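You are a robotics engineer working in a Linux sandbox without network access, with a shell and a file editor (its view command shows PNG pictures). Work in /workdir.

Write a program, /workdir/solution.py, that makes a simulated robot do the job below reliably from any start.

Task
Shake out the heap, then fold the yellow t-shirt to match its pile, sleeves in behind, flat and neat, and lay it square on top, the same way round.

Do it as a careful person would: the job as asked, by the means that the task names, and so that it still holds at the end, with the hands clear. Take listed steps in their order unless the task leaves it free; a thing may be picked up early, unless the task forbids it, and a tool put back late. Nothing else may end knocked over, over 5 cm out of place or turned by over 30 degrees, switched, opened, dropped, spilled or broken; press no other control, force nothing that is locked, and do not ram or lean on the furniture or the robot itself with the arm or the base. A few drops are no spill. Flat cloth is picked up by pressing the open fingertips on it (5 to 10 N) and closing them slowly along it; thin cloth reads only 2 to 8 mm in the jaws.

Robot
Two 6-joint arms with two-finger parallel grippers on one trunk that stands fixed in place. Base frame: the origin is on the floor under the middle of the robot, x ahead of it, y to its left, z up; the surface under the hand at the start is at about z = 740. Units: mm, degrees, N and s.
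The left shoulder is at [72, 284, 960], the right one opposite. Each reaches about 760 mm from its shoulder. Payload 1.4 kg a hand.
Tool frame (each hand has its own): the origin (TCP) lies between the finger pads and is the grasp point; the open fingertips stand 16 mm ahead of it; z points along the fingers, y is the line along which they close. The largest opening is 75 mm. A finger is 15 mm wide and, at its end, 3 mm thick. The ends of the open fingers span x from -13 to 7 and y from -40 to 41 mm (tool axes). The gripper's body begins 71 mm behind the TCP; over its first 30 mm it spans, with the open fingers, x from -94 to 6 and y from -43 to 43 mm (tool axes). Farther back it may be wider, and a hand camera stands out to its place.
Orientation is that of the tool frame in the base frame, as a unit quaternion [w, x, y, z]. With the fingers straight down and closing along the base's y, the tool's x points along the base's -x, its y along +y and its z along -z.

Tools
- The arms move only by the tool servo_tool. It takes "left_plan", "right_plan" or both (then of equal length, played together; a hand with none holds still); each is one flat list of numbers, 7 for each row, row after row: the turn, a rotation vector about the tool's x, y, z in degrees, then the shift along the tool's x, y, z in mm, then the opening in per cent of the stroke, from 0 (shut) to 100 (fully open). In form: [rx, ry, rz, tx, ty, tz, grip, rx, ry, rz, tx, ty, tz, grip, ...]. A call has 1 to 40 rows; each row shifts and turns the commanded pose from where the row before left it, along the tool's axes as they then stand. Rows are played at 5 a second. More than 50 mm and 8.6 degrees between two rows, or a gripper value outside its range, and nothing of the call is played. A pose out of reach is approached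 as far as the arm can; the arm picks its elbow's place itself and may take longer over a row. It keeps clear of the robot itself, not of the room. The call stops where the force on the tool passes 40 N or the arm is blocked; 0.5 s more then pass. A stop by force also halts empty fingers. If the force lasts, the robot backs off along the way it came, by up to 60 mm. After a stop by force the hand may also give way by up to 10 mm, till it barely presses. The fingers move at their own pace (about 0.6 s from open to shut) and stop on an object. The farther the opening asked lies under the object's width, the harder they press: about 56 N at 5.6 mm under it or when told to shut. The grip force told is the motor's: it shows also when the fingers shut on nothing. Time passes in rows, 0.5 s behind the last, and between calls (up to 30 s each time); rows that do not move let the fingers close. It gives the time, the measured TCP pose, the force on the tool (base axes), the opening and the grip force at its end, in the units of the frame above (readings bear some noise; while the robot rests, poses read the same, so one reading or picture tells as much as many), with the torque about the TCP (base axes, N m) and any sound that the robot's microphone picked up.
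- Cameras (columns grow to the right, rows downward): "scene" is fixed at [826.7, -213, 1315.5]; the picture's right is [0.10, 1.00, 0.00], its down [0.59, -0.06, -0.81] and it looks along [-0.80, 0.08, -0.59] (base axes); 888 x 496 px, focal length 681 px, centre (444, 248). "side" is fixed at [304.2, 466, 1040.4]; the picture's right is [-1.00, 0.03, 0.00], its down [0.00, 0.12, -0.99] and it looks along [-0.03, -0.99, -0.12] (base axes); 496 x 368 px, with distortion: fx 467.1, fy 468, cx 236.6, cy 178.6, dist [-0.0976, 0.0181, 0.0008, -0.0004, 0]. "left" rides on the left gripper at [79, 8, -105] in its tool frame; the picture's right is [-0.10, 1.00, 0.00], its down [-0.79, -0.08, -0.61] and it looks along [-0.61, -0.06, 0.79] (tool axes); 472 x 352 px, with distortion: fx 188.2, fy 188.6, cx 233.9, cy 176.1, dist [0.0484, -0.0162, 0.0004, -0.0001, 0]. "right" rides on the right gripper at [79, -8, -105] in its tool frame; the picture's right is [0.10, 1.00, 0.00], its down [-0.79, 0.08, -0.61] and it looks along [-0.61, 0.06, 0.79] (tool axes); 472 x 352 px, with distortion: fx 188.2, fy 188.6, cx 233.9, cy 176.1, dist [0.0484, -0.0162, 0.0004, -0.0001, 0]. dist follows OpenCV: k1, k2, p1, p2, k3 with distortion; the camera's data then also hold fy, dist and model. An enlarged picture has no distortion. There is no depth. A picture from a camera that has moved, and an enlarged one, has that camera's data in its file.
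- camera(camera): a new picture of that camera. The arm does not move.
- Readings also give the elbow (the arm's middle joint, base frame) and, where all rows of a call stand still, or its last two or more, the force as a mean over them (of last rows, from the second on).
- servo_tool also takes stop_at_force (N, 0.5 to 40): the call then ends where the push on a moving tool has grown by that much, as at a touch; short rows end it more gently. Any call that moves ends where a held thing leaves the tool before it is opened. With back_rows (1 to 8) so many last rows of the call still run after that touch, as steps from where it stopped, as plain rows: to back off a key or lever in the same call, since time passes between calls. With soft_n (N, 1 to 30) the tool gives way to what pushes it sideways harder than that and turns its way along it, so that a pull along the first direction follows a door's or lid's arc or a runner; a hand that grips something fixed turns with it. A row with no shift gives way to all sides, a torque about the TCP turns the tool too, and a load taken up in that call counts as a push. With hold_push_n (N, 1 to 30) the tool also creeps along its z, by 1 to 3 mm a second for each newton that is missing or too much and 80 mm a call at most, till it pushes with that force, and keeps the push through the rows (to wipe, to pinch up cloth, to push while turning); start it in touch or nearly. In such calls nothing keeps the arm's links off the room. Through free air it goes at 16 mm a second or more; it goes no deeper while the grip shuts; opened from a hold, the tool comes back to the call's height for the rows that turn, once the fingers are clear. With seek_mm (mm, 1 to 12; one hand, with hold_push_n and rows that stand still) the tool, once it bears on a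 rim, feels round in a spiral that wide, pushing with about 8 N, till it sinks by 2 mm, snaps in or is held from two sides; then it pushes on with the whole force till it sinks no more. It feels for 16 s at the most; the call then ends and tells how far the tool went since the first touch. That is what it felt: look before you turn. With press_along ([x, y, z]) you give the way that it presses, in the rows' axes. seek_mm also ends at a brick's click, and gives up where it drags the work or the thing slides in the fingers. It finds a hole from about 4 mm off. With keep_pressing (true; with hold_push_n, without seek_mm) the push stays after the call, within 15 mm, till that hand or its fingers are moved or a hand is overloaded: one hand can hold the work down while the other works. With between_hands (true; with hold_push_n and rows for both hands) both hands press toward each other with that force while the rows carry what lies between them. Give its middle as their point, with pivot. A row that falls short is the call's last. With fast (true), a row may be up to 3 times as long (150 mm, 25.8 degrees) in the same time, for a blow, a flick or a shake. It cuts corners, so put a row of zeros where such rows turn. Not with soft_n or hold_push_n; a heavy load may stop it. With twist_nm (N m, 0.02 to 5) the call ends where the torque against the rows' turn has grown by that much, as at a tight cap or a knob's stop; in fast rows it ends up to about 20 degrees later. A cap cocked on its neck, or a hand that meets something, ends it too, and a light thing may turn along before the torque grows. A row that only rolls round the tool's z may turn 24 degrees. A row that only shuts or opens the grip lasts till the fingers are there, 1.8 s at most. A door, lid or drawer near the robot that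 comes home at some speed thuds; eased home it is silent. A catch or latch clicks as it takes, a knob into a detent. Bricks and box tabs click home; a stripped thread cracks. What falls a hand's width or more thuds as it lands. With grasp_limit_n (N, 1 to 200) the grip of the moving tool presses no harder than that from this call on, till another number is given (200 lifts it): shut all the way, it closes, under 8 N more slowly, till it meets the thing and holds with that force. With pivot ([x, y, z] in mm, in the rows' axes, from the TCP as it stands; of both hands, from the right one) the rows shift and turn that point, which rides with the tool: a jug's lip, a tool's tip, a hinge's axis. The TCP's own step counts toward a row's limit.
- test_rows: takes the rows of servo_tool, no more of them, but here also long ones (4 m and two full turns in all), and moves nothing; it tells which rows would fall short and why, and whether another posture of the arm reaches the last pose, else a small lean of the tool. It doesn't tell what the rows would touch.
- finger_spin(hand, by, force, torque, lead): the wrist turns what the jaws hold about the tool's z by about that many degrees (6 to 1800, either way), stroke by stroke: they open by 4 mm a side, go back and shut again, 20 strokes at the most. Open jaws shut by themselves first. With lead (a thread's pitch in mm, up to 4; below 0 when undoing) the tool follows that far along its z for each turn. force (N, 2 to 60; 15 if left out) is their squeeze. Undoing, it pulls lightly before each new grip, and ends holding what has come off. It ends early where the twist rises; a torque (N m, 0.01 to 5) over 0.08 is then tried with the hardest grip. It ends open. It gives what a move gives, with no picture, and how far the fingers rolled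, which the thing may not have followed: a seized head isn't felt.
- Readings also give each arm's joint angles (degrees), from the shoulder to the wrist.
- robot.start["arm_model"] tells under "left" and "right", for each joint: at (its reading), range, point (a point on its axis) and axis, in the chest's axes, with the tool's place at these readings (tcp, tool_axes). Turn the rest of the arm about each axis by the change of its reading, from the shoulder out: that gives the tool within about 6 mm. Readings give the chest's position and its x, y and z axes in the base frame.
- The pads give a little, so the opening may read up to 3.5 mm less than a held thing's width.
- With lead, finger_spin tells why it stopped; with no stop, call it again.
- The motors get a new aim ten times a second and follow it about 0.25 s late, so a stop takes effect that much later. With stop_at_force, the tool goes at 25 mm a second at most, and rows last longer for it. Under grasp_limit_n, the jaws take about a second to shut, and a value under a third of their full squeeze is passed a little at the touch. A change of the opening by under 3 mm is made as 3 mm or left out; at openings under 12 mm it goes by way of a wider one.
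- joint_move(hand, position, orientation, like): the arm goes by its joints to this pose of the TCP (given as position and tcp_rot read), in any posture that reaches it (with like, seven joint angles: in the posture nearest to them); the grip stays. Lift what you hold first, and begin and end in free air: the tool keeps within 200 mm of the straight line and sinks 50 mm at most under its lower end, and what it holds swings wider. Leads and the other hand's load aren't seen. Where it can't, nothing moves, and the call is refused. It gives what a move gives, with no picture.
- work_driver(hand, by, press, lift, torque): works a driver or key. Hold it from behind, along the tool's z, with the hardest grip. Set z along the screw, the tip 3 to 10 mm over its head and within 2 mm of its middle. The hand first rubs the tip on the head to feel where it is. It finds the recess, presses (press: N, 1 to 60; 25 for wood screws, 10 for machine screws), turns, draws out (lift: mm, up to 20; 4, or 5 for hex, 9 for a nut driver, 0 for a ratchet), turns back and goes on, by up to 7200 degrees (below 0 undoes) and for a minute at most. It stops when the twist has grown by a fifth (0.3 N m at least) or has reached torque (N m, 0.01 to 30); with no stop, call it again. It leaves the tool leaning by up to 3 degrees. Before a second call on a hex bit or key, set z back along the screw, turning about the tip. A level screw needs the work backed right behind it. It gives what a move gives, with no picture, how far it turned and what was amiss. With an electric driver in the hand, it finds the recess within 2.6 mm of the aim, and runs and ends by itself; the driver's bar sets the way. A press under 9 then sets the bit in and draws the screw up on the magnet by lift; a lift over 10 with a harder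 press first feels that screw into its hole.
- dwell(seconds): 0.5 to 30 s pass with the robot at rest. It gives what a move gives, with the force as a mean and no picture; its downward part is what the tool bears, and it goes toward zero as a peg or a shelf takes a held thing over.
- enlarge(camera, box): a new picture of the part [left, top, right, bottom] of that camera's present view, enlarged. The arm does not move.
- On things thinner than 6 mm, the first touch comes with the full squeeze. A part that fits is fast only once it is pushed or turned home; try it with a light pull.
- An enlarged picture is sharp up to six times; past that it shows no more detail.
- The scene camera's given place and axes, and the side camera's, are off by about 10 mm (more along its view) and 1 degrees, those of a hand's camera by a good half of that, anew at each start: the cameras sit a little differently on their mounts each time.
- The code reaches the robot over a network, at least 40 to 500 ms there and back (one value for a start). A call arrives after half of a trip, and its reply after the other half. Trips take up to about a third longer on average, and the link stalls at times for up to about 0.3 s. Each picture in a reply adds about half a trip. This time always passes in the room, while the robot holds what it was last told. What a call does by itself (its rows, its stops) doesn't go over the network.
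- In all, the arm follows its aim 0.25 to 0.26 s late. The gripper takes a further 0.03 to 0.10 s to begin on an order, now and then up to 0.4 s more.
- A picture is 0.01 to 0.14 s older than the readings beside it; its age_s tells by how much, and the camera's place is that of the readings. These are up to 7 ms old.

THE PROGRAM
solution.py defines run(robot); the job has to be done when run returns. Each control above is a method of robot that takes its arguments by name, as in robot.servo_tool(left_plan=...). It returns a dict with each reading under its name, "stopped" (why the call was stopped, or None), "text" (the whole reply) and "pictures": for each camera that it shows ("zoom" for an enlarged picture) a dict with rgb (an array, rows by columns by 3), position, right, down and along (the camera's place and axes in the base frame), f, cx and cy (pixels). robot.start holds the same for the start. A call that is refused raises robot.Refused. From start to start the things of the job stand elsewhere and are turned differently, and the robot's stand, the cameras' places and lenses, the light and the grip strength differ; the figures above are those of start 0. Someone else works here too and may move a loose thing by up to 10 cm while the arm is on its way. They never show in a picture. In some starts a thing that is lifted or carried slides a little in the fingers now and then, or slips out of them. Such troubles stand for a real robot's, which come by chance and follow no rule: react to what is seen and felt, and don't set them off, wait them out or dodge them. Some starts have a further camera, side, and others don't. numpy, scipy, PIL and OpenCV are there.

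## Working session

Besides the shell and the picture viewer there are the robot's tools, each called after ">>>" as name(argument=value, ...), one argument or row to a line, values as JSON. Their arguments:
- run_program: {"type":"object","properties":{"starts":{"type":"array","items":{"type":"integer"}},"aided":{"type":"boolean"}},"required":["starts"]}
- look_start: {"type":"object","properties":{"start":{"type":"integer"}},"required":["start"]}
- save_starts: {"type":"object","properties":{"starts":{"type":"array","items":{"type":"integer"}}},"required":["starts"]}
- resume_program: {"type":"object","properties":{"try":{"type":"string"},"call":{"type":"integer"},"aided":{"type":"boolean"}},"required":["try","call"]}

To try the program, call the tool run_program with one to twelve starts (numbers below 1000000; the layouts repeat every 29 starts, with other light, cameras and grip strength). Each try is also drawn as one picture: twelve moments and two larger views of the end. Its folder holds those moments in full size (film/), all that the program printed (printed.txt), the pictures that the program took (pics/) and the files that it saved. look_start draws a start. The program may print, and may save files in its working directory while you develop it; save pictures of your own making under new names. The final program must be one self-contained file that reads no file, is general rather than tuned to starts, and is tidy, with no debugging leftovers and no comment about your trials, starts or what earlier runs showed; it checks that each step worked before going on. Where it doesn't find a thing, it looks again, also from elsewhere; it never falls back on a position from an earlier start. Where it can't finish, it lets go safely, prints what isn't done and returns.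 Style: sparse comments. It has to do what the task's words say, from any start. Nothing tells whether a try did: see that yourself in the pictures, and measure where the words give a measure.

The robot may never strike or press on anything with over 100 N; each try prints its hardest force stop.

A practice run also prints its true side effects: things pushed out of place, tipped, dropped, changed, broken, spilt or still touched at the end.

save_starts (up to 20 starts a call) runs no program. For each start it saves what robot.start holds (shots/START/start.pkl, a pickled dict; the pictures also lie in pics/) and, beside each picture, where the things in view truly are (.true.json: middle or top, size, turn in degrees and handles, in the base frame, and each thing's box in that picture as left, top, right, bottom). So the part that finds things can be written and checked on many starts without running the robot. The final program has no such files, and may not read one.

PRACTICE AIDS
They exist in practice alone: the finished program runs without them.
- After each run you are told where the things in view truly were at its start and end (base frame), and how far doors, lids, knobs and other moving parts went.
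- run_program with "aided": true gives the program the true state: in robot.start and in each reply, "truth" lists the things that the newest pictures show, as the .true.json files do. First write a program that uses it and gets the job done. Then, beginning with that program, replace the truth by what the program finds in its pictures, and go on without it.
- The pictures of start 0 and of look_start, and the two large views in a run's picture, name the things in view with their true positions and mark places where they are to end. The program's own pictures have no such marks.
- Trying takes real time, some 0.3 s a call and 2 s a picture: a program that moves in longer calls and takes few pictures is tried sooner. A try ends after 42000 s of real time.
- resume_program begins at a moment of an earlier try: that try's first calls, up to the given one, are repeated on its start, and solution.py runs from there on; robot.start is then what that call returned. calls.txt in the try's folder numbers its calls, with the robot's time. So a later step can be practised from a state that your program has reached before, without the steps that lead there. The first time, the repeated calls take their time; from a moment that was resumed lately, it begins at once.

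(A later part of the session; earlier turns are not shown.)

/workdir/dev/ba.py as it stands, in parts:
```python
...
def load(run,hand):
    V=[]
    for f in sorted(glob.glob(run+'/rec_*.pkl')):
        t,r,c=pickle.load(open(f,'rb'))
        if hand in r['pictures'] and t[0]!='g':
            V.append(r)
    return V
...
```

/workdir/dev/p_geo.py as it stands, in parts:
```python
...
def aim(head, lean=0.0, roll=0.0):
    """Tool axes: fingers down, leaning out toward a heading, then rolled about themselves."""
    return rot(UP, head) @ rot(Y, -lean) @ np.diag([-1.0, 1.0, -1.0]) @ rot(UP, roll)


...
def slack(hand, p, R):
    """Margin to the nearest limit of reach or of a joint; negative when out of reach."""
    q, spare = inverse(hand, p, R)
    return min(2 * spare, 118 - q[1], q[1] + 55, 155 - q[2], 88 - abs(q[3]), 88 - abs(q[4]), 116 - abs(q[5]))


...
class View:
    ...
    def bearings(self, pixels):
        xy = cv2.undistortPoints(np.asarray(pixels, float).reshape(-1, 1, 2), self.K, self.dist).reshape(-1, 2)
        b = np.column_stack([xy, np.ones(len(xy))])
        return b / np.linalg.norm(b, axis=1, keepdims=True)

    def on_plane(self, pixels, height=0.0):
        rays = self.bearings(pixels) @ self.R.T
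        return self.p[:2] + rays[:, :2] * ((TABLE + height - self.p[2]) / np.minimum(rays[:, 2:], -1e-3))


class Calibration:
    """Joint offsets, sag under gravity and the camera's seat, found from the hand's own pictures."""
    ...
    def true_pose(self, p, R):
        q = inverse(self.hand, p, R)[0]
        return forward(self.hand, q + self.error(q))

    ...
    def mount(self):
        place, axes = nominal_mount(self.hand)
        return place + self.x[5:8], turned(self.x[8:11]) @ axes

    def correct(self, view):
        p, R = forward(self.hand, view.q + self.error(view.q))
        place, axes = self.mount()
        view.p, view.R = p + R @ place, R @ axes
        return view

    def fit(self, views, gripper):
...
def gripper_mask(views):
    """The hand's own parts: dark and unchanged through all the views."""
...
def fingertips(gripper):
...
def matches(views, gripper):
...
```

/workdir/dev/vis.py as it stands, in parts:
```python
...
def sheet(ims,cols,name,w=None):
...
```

View /workdir/v/a.jpg

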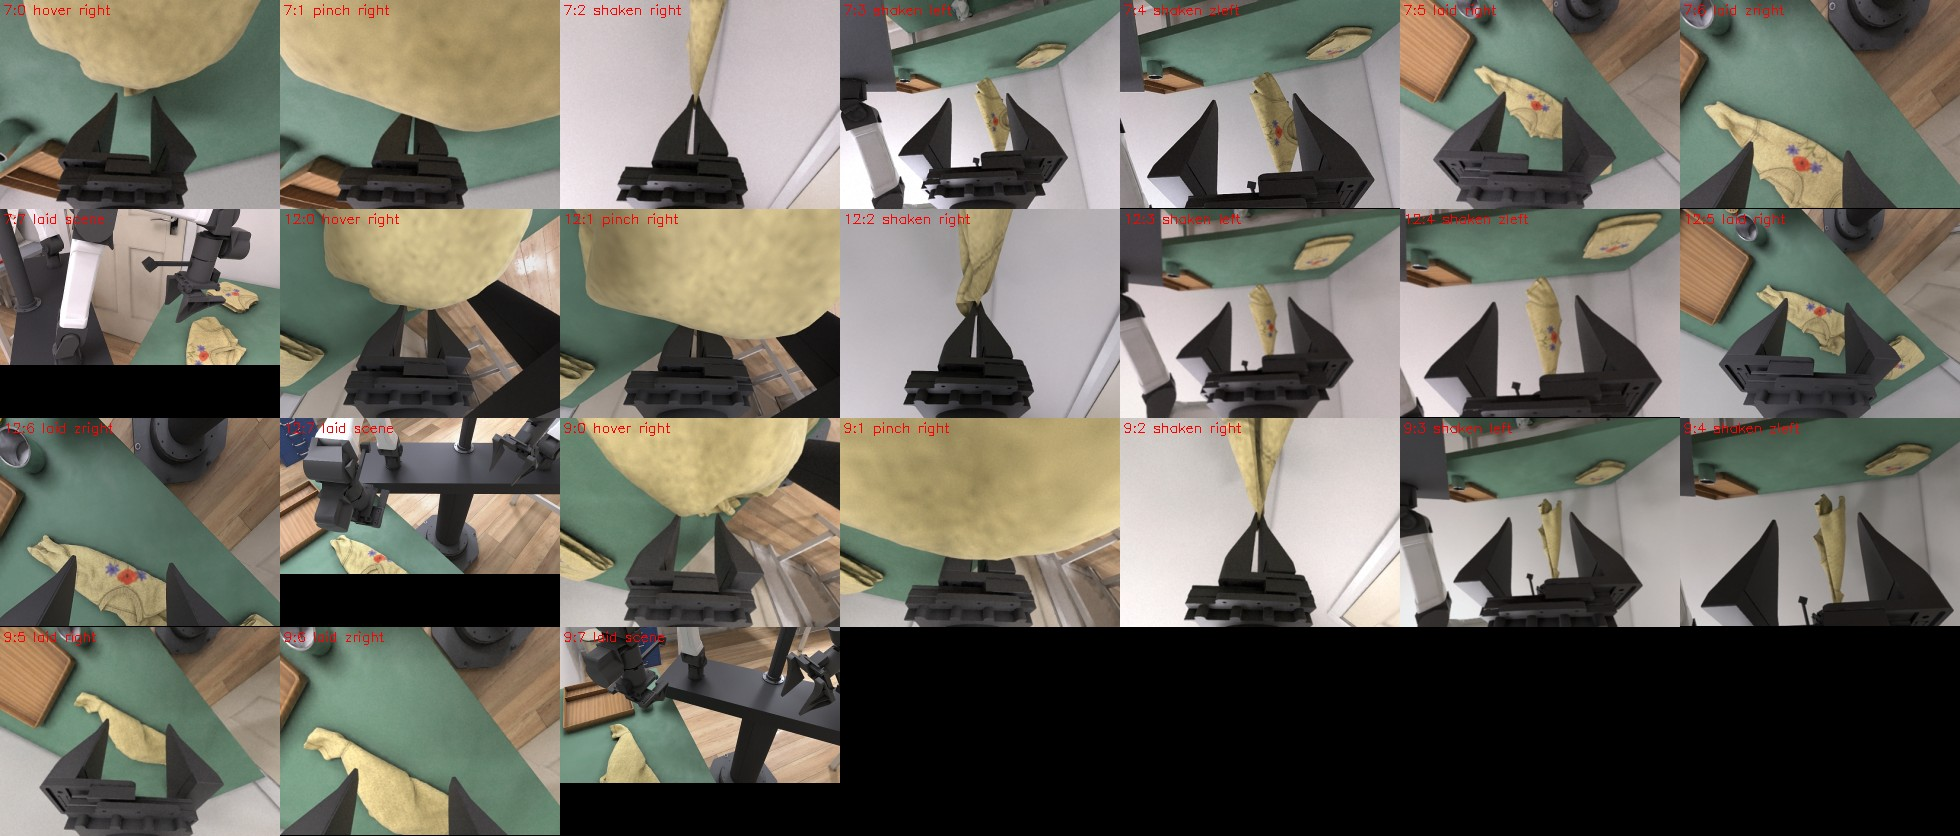

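View /workdir/runs/009_start7/film.png

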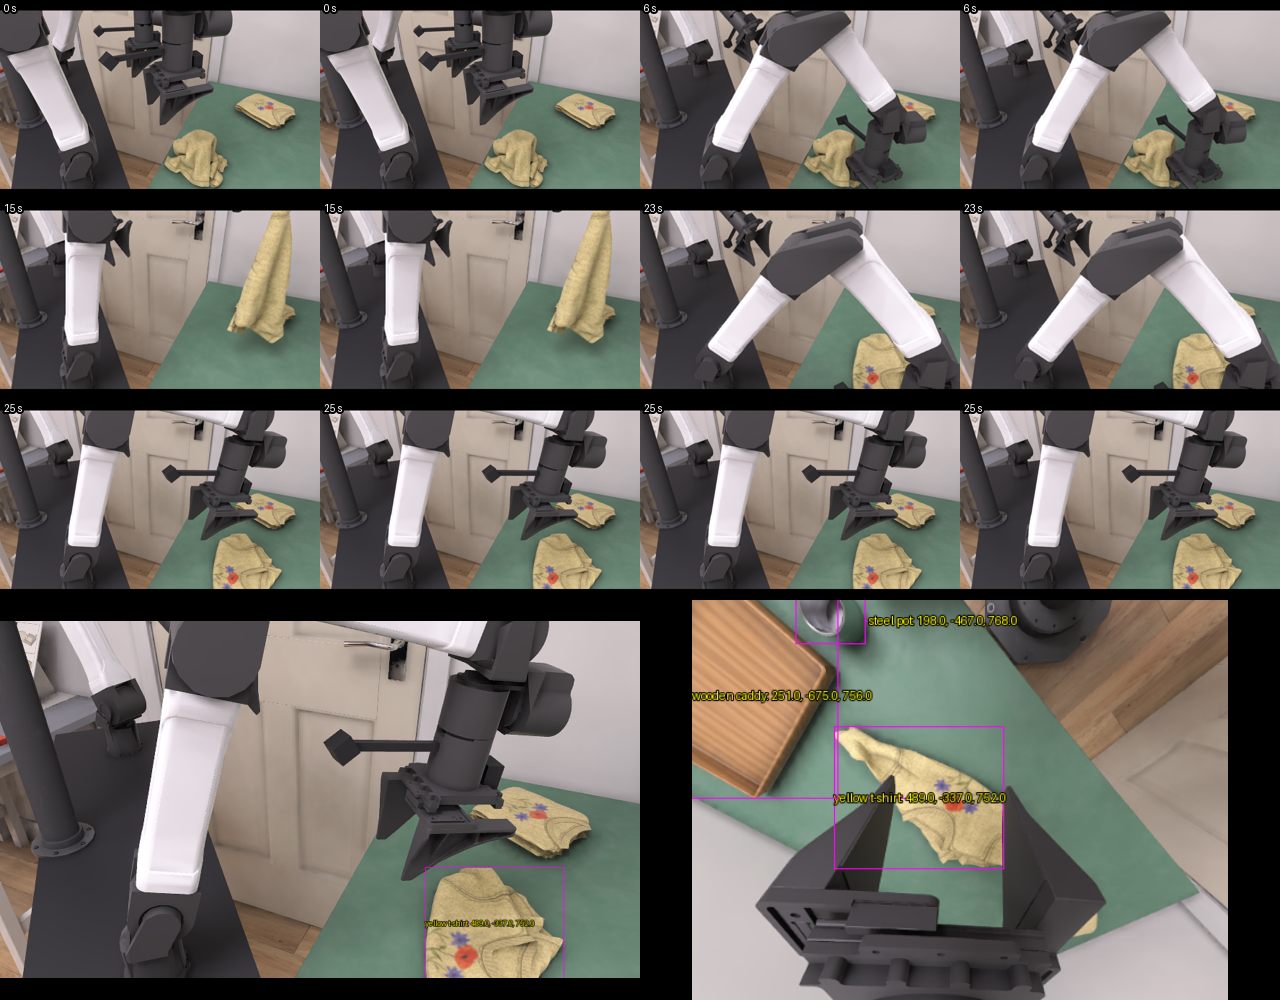

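```bash
cd /workdir/dev; cat e4.py | head -60; cat > t_cal.py <<'E'
from p_geo import *
import glob,pickle,sys,time
from vis import sheet
np.set_printoptions(precision=1,suppress=True,linewidth=200)
ims=[]
def probe(c,V):
    P=np.array([c.correct(v).on_plane([[236,80]])[0] for v in V])
    T=np.array([c.true_pose(np.array([60+r*np.cos(.1),-300+r*np.sin(.1),756]),aim(5.7,l,ro))[0] for r,l,ro in [(300,0,0),(450,0,60),(600,35,0)]])
    return P,T
for s in [10,19,21,27,28,13]:
    R=[pickle.load(open(f,'rb')) for f in sorted(glob.glob('../runs/008_start%d/rec_*.pkl'%s))]
    R=[r for t,r,c in R if t[0]=='r']
    V=[View(r['pictures']['right'],'right') for r in R]
    ref=None
    for sub in (slice(0,32),slice(0,12),slice(12,24),slice(0,32,3)):
        t0=time.time()
        c=Calibration('right'); g=gripper_mask(V[sub]); e=c.fit(V[sub],g)
        P,T=probe(c,V)
        if ref is None: ref=P,T
        d=np.linalg.norm(P-ref[0],axis=1)
        print(s,round(e,2),c.x,'plane',np.median(d).round(1),'tcp',np.abs(T-ref[1]).max(0),round(time.time()-t0))
    im=V[0].rgb.copy(); im[g]//=2; im[g,0]+=100
    for p in fingertips(g): cv2.circle(im,(int(p[0]),int(p[1])),3,(0,0,255))
    ims.append(im)
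sheet(ims,3,'a')
E
time python3 t_cal.py
```

```text
def poses(hand, n, rng):
    out = []
    while len(out) < n:
        if hand == "right":
            head, r, z = rng.uniform(-45, 25), rng.uniform(250, 620), rng.uniform(880, 1060)
        else:
            head, r, z = rng.uniform(-62, -35), rng.uniform(350, 620), rng.uniform(900, 1060)
        p = BASE[hand] + [r * np.cos(np.radians(head)), r * np.sin(np.radians(head)), z - 960]
        R = aim(head, rng.uniform(-20, 35)) @ rot([1, 0, 0], rng.uniform(-20, 20)) @ rot(UP, rng.uniform(-90, 90))
        if slack(hand, p, R) > 6 and (p[0] - p[1]) / 1.414 < 760 and (z > 930 or np.hypot(p[0] - 410, p[1] + 280) > 200):
            out.append((p, R))
    return out

def run(robot):
    import time
    g = Rig(robot)
    rng = np.random.default_rng(1)
    t0 = time.time()
    def pic(tag, *cams):
        for c in cams:
            g.note(tag + c, robot.camera(camera=c))
    def go(hand, p, R, grip=100):
        mid = (p + g.cmd[hand][0]) / 2
        mid[2] = max(mid[2], 940)
        r = robot.joint_move(hand=hand, position=[float(v) for v in p], orientation=[float(v) for v in np.roll(Rot.from_matrix(R).as_quat(), 1)])
        g.last = r
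        g.cmd[hand] = (p, R)
    go("left", np.array([300, 200, 1000.0]), aim(-20))
    ps = poses("right", 26, rng)
    for k, (p, R) in enumerate(ps + ps[:6][::-1]):
        try:
            go("right", p, R)
        except robot.Refused as e:
            print(k, e)
            continue
        g.show("r%d" % k, ["right"])
        pic("r%d" % k, "right")
    p, R = np.array([300, -400, 1000.0]), aim(-25)
    go("right", p, R)
    for grip in (100, 50, 0):
        g.move(right=[(p, R, grip)])
        pic("g%d" % grip, "right")
    for k, (p, R) in enumerate(poses("left", 10, rng)):
        try:
            go("left", p, R)
        except robot.Refused as e:
            print(k, e)
            continue
        pic("l%d" % k, "left")
    print("real", time.time() - t0, time.time())
    print([(t["centre"], t["yaw"]) for _, r in g.log for t in r["truth"] if "folded" in t["name"]][:2])
10 0.68 [ -0.8   0.5  -0.6  -0.8  -0.4 -16.6  -4.5   3.2   0.7   0.9   0.3   0.8   0.2   0.2  -0.3] plane 0.0 tcp [0. 0. 0.] 24
10 1.51 [ -0.2  -0.1   0.1  -0.9  -0.2 -19.9  -5.    6.6   0.5   0.9   0.4   0.4   0.    0.7  -0.6] plane 2.4 tcp [1.2 0.3 3.4] 4
10 0.53 [  0.1  -0.6  -0.3  -0.1  -0.7 -20.5  -4.8   3.4   0.8   1.7   0.1   0.8  -0.    0.4  -0.8] plane 5.6 tcp [3.9 2.2 3. ] 4
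10 8.7 [  0.3   0.2  -0.1  -0.7  -1.3 -20.7  -5.6   7.9   0.2   0.9   0.4   0.5   0.    0.6  -0.6] plane 5.1 tcp [2.9 0.8 5.4] 3
19 0.41 [-0.2 -0.  -0.5 -0.1  4.3 -1.3 -4.6 -9.3  0.1 -0.3  0.2  0.7 -0.2 -0.1 -0.2] plane 0.0 tcp [0. 0. 0.] 19
19 0.56 [-1.7 -0.1 -0.  -0.5  4.2 -7.6 -5.1 -4.5 -0.2  0.1  0.3  0.5  0.1  0.9 -0.7] plane 7.3 tcp [ 3.3  1.1 15.6] 3
19 0.41 [ 0.5 -0.1 -1.1  0.2  4.  -6.  -4.4 -9.   0.2  0.7  0.2  1.  -0.1  0.3 -0.6] plane 6.3 tcp [ 3.8  0.6 12.3] 3
19 0.61 [ 0.7 -0.9 -0.3  0.6  3.6 -7.8 -4.7 -5.7 -0.   0.5  0.2  0.8  0.1  0.7 -0.6] plane 7.6 tcp [4.  1.8 9.6] 3
21 0.4 [ 0.2  0.1  0.1 -0.9  0.3 -5.4  0.2 -3.9  0.2  0.5 -0.3  0.7 -0.3 -0.  -0.1] plane 0.0 tcp [0. 0. 0.] 19
21 0.52 [ -1.    0.3   0.5  -1.    0.2 -10.5   0.4   0.6  -0.    0.7   0.    0.5  -0.    0.6  -0.7] plane 4.2 tcp [ 1.6  0.6 11.8] 4
21 0.47 [  0.7  -0.2  -0.2  -0.4  -0.4 -10.2   0.7  -3.3   0.3   1.5  -0.1   1.   -0.1   0.3  -0.7] plane 5.5 tcp [3.2 1.  9.7] 3
21 0.62 [  0.6  -0.1   0.   -0.7  -0.6 -10.6   0.4  -0.6   0.    1.1  -0.    0.9   0.1   0.7  -0.7] plane 7.2 tcp [5.  0.9 8.8] 3
27 0.54 [-0.2  0.6  3.4 -0.1  2.1  3.3 -3.9 -6.7 -0.  -0.   0.   0.6 -0.2  0.4 -0.3] plane 0.0 tcp [0. 0. 0.] 23
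27 0.71 [-0.   1.1  2.7  0.2  1.9 -1.4 -4.4 -3.  -0.2  0.3  0.1  0.7  0.1  0.7 -0.6] plane 3.7 tcp [3.3 0.7 6.1] 4
27 0.47 [ 0.4  1.   2.4  0.3  1.6 -2.6 -3.4 -5.7  0.1  0.9  0.3  0.7  0.1  0.5 -1. ] plane 4.6 tcp [3.  0.9 9.1] 4
27 1.22 [ 0.7  0.8  2.7 -0.   0.8 -3.  -4.1 -2.3 -0.2  0.6  0.1  0.5  0.1  0.7 -0.5] plane 3.5 tcp [3.4 1.1 8.4] 3
28 0.91 [ -0.6   0.7   3.2  -1.2  -0.6   0.3  -1.  -11.7  -0.2   0.5  -0.4   0.9   0.1   0.6  -0.3] plane 0.0 tcp [0. 0. 0.] 32
28 0.87 [-0.1  1.   2.9 -0.9 -0.7 -3.9 -0.8 -7.4 -0.2  0.7 -0.2  0.5  0.1  0.8 -0.5] plane 3.2 tcp [2.  0.7 1.6] 5
28 1.36 [  0.9   0.4   2.6  -1.2  -0.9  -2.8  -1.  -10.2  -0.2   0.9  -0.2   0.7   0.2   0.9  -0.8] plane 3.1 tcp [2.  0.5 9.1] 5
28 2.79 [-0.3  1.8  2.1 -1.1 -2.3 -3.7 -0.5 -6.3 -0.3  0.5  0.1  0.3  0.2  0.7 -0.8] plane 3.2 tcp [3.2 1.5 2.5] 4
13 0.57 [-0.1  0.6  1.3  0.8  1.1 -4.7 -1.7 -3.5  0.3  0.4 -0.4  0.8 -0.   0.3 -0.4] plane 0.0 tcp [0. 0. 0.] 19
13 0.69 [-0.4  0.5  1.4  0.8  0.8 -8.9 -1.5  0.7  0.1  0.6 -0.   0.3  0.1  0.7 -0.6] plane 4.3 tcp [ 2.8  0.1 10.6] 4
13 0.56 [ 0.3  0.4  1.2  1.2  0.3 -8.2 -0.9 -2.7  0.3  0.8  0.1  0.6  0.1  0.5 -0.9] plane 2.3 tcp [0.5 0.6 1.5] 4
13 0.9 [ 0.2  0.9  1.1  0.6  0.  -9.2 -1.8 -0.1 -0.1  0.6 -0.   0.5  0.1  0.6 -0.6] plane 2.8 tcp [2.1 1.8 1.1] 3
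real	3m22.572s
user	3m53.128s
sys	0m3.305s
```

View /workdir/v/a.jpg

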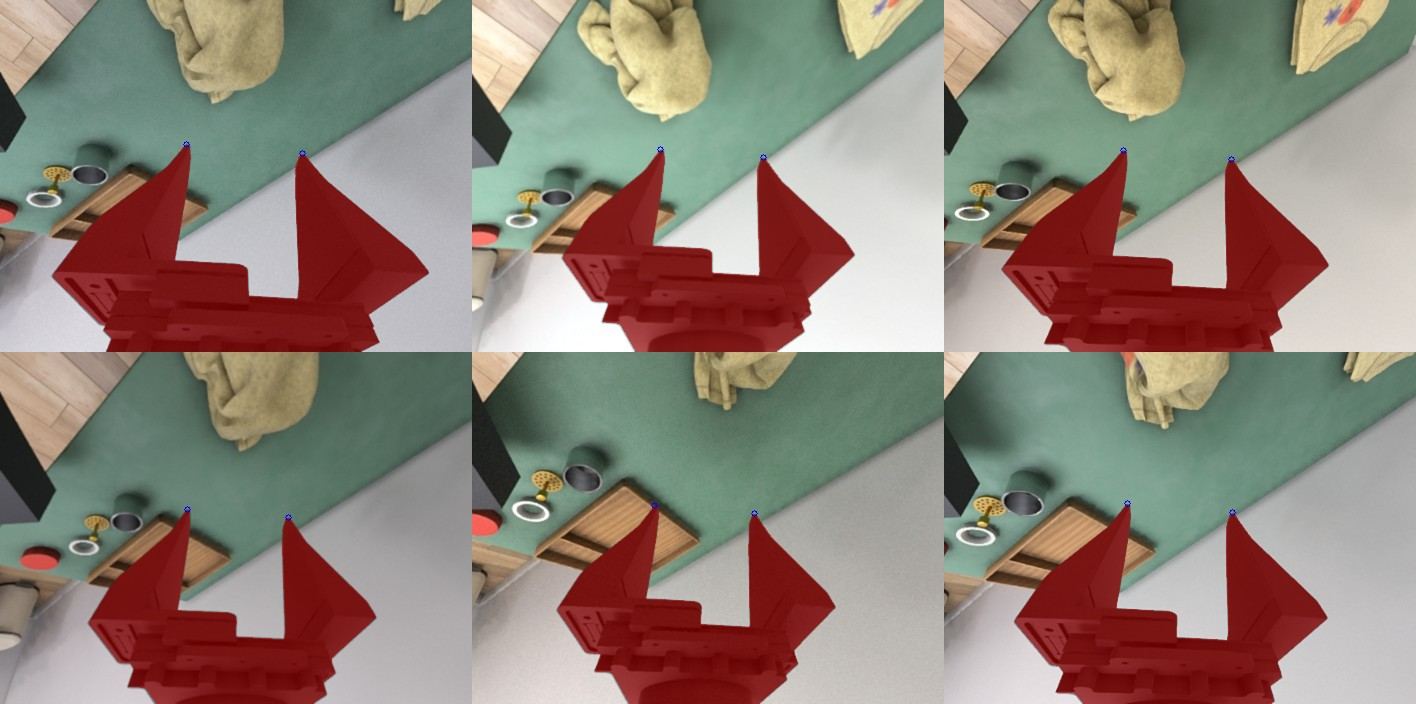

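```bash
cd /workdir/dev; cat > t_cal2.py <<'E'
from p_geo import *
import p_geo,glob,pickle,sys,time,os
np.set_printoptions(precision=1,suppress=True,linewidth=200)
for s in [10,19,21,27,28,13]:
    R=[pickle.load(open(f,'rb')) for f in sorted(glob.glob('../runs/008_start%d/rec_*.pkl'%s))]
    R=[r for t,r,c in R if t[0]=='r']
    V=[View(r['pictures']['right'],'right') for r in R]
    g=gripper_mask(V)
    fn='MM%d.pkl'%s
    if not os.path.exists(fn): pickle.dump(matches(V,g),open(fn,'wb'))
    i,j,a,b=pickle.load(open(fn,'rb'))
    c=Calibration('right')
    def res(x):
        c.x=x
        for v in V: c.correct(v)
        P, Rr = np.array([v.p for v in V]), np.array([v.R for v in V])
        ra, rb = np.einsum("nij,nj->ni", Rr[i], a), np.einsum("nij,nj->ni", Rr[j], b)
        na, nb = np.cross(P[i] - P[j], ra), np.cross(P[i] - P[j], rb)
        return 190 * np.sum(na * rb, 1) / np.sqrt(np.sum(na * na + nb * nb, 1) + 1)
    x=c.x
    for sc in (4,1.5,.7):
        x=least_squares(lambda x:np.r_[(lambda o:np.sign(o)*sc*np.sqrt(np.log1p((o/sc)**2)))(res(x)),(x-c.MEAN)/c.SPREAD*2],x,x_scale=c.SPREAD,max_nfev=15).x
    o=res(x)
    place,axes=c.mount()
    rays=V[0].bearings(fingertips(g))@axes.T
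    print(s,np.median(abs(o)).round(2),x,'tips',(place+rays*((16-place[2])/rays[:,2:])).ravel())
    print('   ',np.array([np.median(abs(o[(i==k)|(j==k)])) if ((i==k)|(j==k)).any() else -1 for k in range(len(V))]))
    print('   ',np.array([r['pictures']['right'].get('age_s',0)*100 for r in R]).round().astype(int))
E
time python3 t_cal2.py
```

```text
10 0.57 [  0.1  -0.2  -0.4  -0.8  -0.1 -11.4  -5.9   5.6   0.6   0.3   0.1   0.3   0.    0.4  -0.4] tips [  3.2 -41.1  16.    4.5  39.6  16. ]
    [ 5.6  0.4  0.5 38.3  8.2  0.2  0.5 47.4  1.3 26.8  0.3  0.4  6.2  0.2  2.1  7.2  0.5  0.5  0.3  0.3  0.6  6.9  0.3  0.6  0.4  1.   0.2 10.4  2.6  0.6  0.5  0.7]
    [4 3 3 2 4 2 3 2 2 4 3 5 2 5 4 3 4 4 3 5 4 5 3 3 2 3 2 3 3 3 2 5]
19 0.33 [ 0.4 -0.6 -0.6 -0.1  4.4  2.  -5.  -4.8  0.2 -0.6  0.2  0.3 -0.1  0.5 -0.6] tips [  4.4 -40.4  16.    5.2  39.5  16. ]
    [ 0.3  0.3  0.3  1.3 13.8  0.3  0.2 16.1  0.4  0.4  0.3  0.3  0.3  0.2  0.6 28.5  0.2  0.4  0.3  0.2  0.3  0.3  0.3  0.3  0.2  0.2  0.2  7.2  0.7  0.4  0.3  0.5]
    [4 3 4 2 3 3 2 2 3 3 2 4 4 4 2 2 4 3 4 2 4 2 4 3 4 2 4 4 4 4 4 4]
21 0.34 [ 0.7 -0.4  0.  -0.9  0.  -2.6  0.5  0.4  0.2  0.2 -0.   0.3 -0.2  0.5 -0.5] tips [  4.5 -39.8  16.    4.   40.2  16. ]
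    [  0.2   0.2   0.4   0.7   6.2   0.4   0.3  24.4   0.8   0.5   0.2   0.3   0.6   0.2   0.4 101.4   0.2   0.3   0.3   0.3   0.3   0.9   0.3   0.3   0.3   0.3   0.3   5.2   0.4   0.3   0.3   0.3]
    [4 5 5 4 3 3 5 3 5 2 5 5 4 5 4 3 3 3 3 4 4 3 3 5 5 2 5 5 4 3 5 5]
27 0.48 [ 0.2 -0.   3.5 -0.1  2.1  6.9 -3.3 -2.9  0.1 -0.3  0.1  0.3 -0.1  0.8 -0.6] tips [  3.8 -39.8  16.    4.3  40.4  16. ]
    [  0.3   0.4   0.4  25.3   3.1   0.3   0.3 106.2   0.3   2.6   0.3   0.5   1.4   0.2   6.7  12.3   0.4   0.4   0.3   0.3   0.3   4.3   0.4   0.4   0.4   0.5   0.4   2.8   1.    0.7   0.5   0.5]
    [10 11  9 11 10  8  9  9 10 11 10  9  9  9 12  9  9 10  9 10  9 11 11 11 10  9 11 10 10 10 10 11]
28 0.85 [ 0.2 -0.   3.4 -1.2 -0.8  6.5  0.3 -9.5 -0.1 -0.  -0.   0.3 -0.   0.8 -0.4] tips [  4.5 -39.5  16.    4.   41.2  16. ]
    [  1.2   0.6   0.5   0.8   4.6   0.4   0.7  19.    0.3   1.8  11.7   0.7   2.8   0.8   2.  120.8   1.1   1.3   1.7   1.3   0.4   2.4   0.4   0.8   1.3   0.4   0.5   4.    4.1   0.9   0.9   0.6]
    [3 3 3 4 2 2 2 4 2 2 2 4 4 3 4 2 4 4 4 4 4 4 4 3 5 4 3 2 4 4 2 4]
13 0.49 [ 0.5 -0.2  1.5  0.7  0.8  0.5 -0.9 -0.4  0.3 -0.1  0.   0.4 -0.1  0.7 -0.6] tips [  4.8 -39.4  16.    4.2  40.5  16. ]
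    [ 0.7  0.4  0.4  2.3  5.9  0.3  0.4  2.3  0.3  2.9  0.3  0.9  1.4  0.5  1.3  1.   0.6  0.5  0.3  0.3  0.4  4.5  0.3  0.5  0.4  0.5  0.3 12.6  1.   0.4  0.5  0.6]
    [2 4 4 4 4 3 2 4 4 2 2 2 2 2 2 2 2 3 4 2 4 3 2 4 4 4 2 3 3 4 5 2]
real	2m15.511s
user	2m32.928s
sys	0m2.204s
```

```bash
cd /workdir/dev; cat > t_view.py <<'E'
from p_geo import *
np.set_printoptions(precision=0,suppress=True,linewidth=200)
for roll in (0,90):
  for lean in (-30,-15,0,10,20,30,45,60,90):
    print('roll',roll,'lean',lean,[ (r,max([z for z in range(700,1500,10) if slack('right',np.array([60+r,-300,z]),aim(0,lean,roll))>3] or [0])) for r in (100,150,200,300,400,500,600,700)])
E
python3 t_view.py
```

```text
roll 0 lean -30 [(100, 940), (150, 940), (200, 920), (300, 850), (400, 0), (500, 0), (600, 0), (700, 0)]
roll 0 lean -15 [(100, 960), (150, 970), (200, 970), (300, 930), (400, 830), (500, 0), (600, 0), (700, 0)]
roll 0 lean 0 [(100, 990), (150, 1010), (200, 1020), (300, 1010), (400, 950), (500, 0), (600, 0), (700, 0)]
roll 0 lean 10 [(100, 1000), (150, 1030), (200, 1050), (300, 1050), (400, 1010), (500, 890), (600, 0), (700, 0)]
roll 0 lean 20 [(100, 1030), (150, 1060), (200, 1090), (300, 1100), (400, 1070), (500, 980), (600, 0), (700, 0)]
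roll 0 lean 30 [(100, 1060), (150, 1100), (200, 1130), (300, 1150), (400, 1130), (500, 1050), (600, 860), (700, 0)]
roll 0 lean 45 [(100, 0), (150, 1170), (200, 1200), (300, 1220), (400, 1200), (500, 1140), (600, 1020), (700, 0)]
roll 0 lean 60 [(100, 0), (150, 1250), (200, 1280), (300, 1300), (400, 1270), (500, 1220), (600, 1130), (700, 940)]
roll 0 lean 90 [(100, 0), (150, 0), (200, 1420), (300, 1420), (400, 1410), (500, 1370), (600, 1300), (700, 1180)]
roll 90 lean -30 [(100, 920), (150, 920), (200, 910), (300, 860), (400, 0), (500, 0), (600, 0), (700, 0)]
roll 90 lean -15 [(100, 940), (150, 960), (200, 960), (300, 940), (400, 880), (500, 0), (600, 0), (700, 0)]
roll 90 lean 0 [(100, 960), (150, 990), (200, 1010), (300, 1010), (400, 980), (500, 880), (600, 0), (700, 0)]
roll 90 lean 10 [(100, 980), (150, 1020), (200, 1040), (300, 1060), (400, 1040), (500, 970), (600, 0), (700, 0)]
roll 90 lean 20 [(100, 0), (150, 1050), (200, 1080), (300, 1110), (400, 1100), (500, 1040), (600, 850), (700, 0)]
roll 90 lean 30 [(100, 0), (150, 1080), (200, 1130), (300, 1160), (400, 1160), (500, 1110), (600, 970), (700, 0)]
roll 90 lean 45 [(100, 0), (150, 1110), (200, 1200), (300, 1250), (400, 1240), (500, 1190), (600, 1090), (700, 840)]
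roll 90 lean 60 [(100, 0), (150, 0), (200, 1280), (300, 1330), (400, 1320), (500, 1270), (600, 1190), (700, 1040)]
roll 90 lean 90 [(100, 830), (150, 800), (200, 1470), (300, 1470), (400, 1450), (500, 1410), (600, 1340), (700, 1220)]
```

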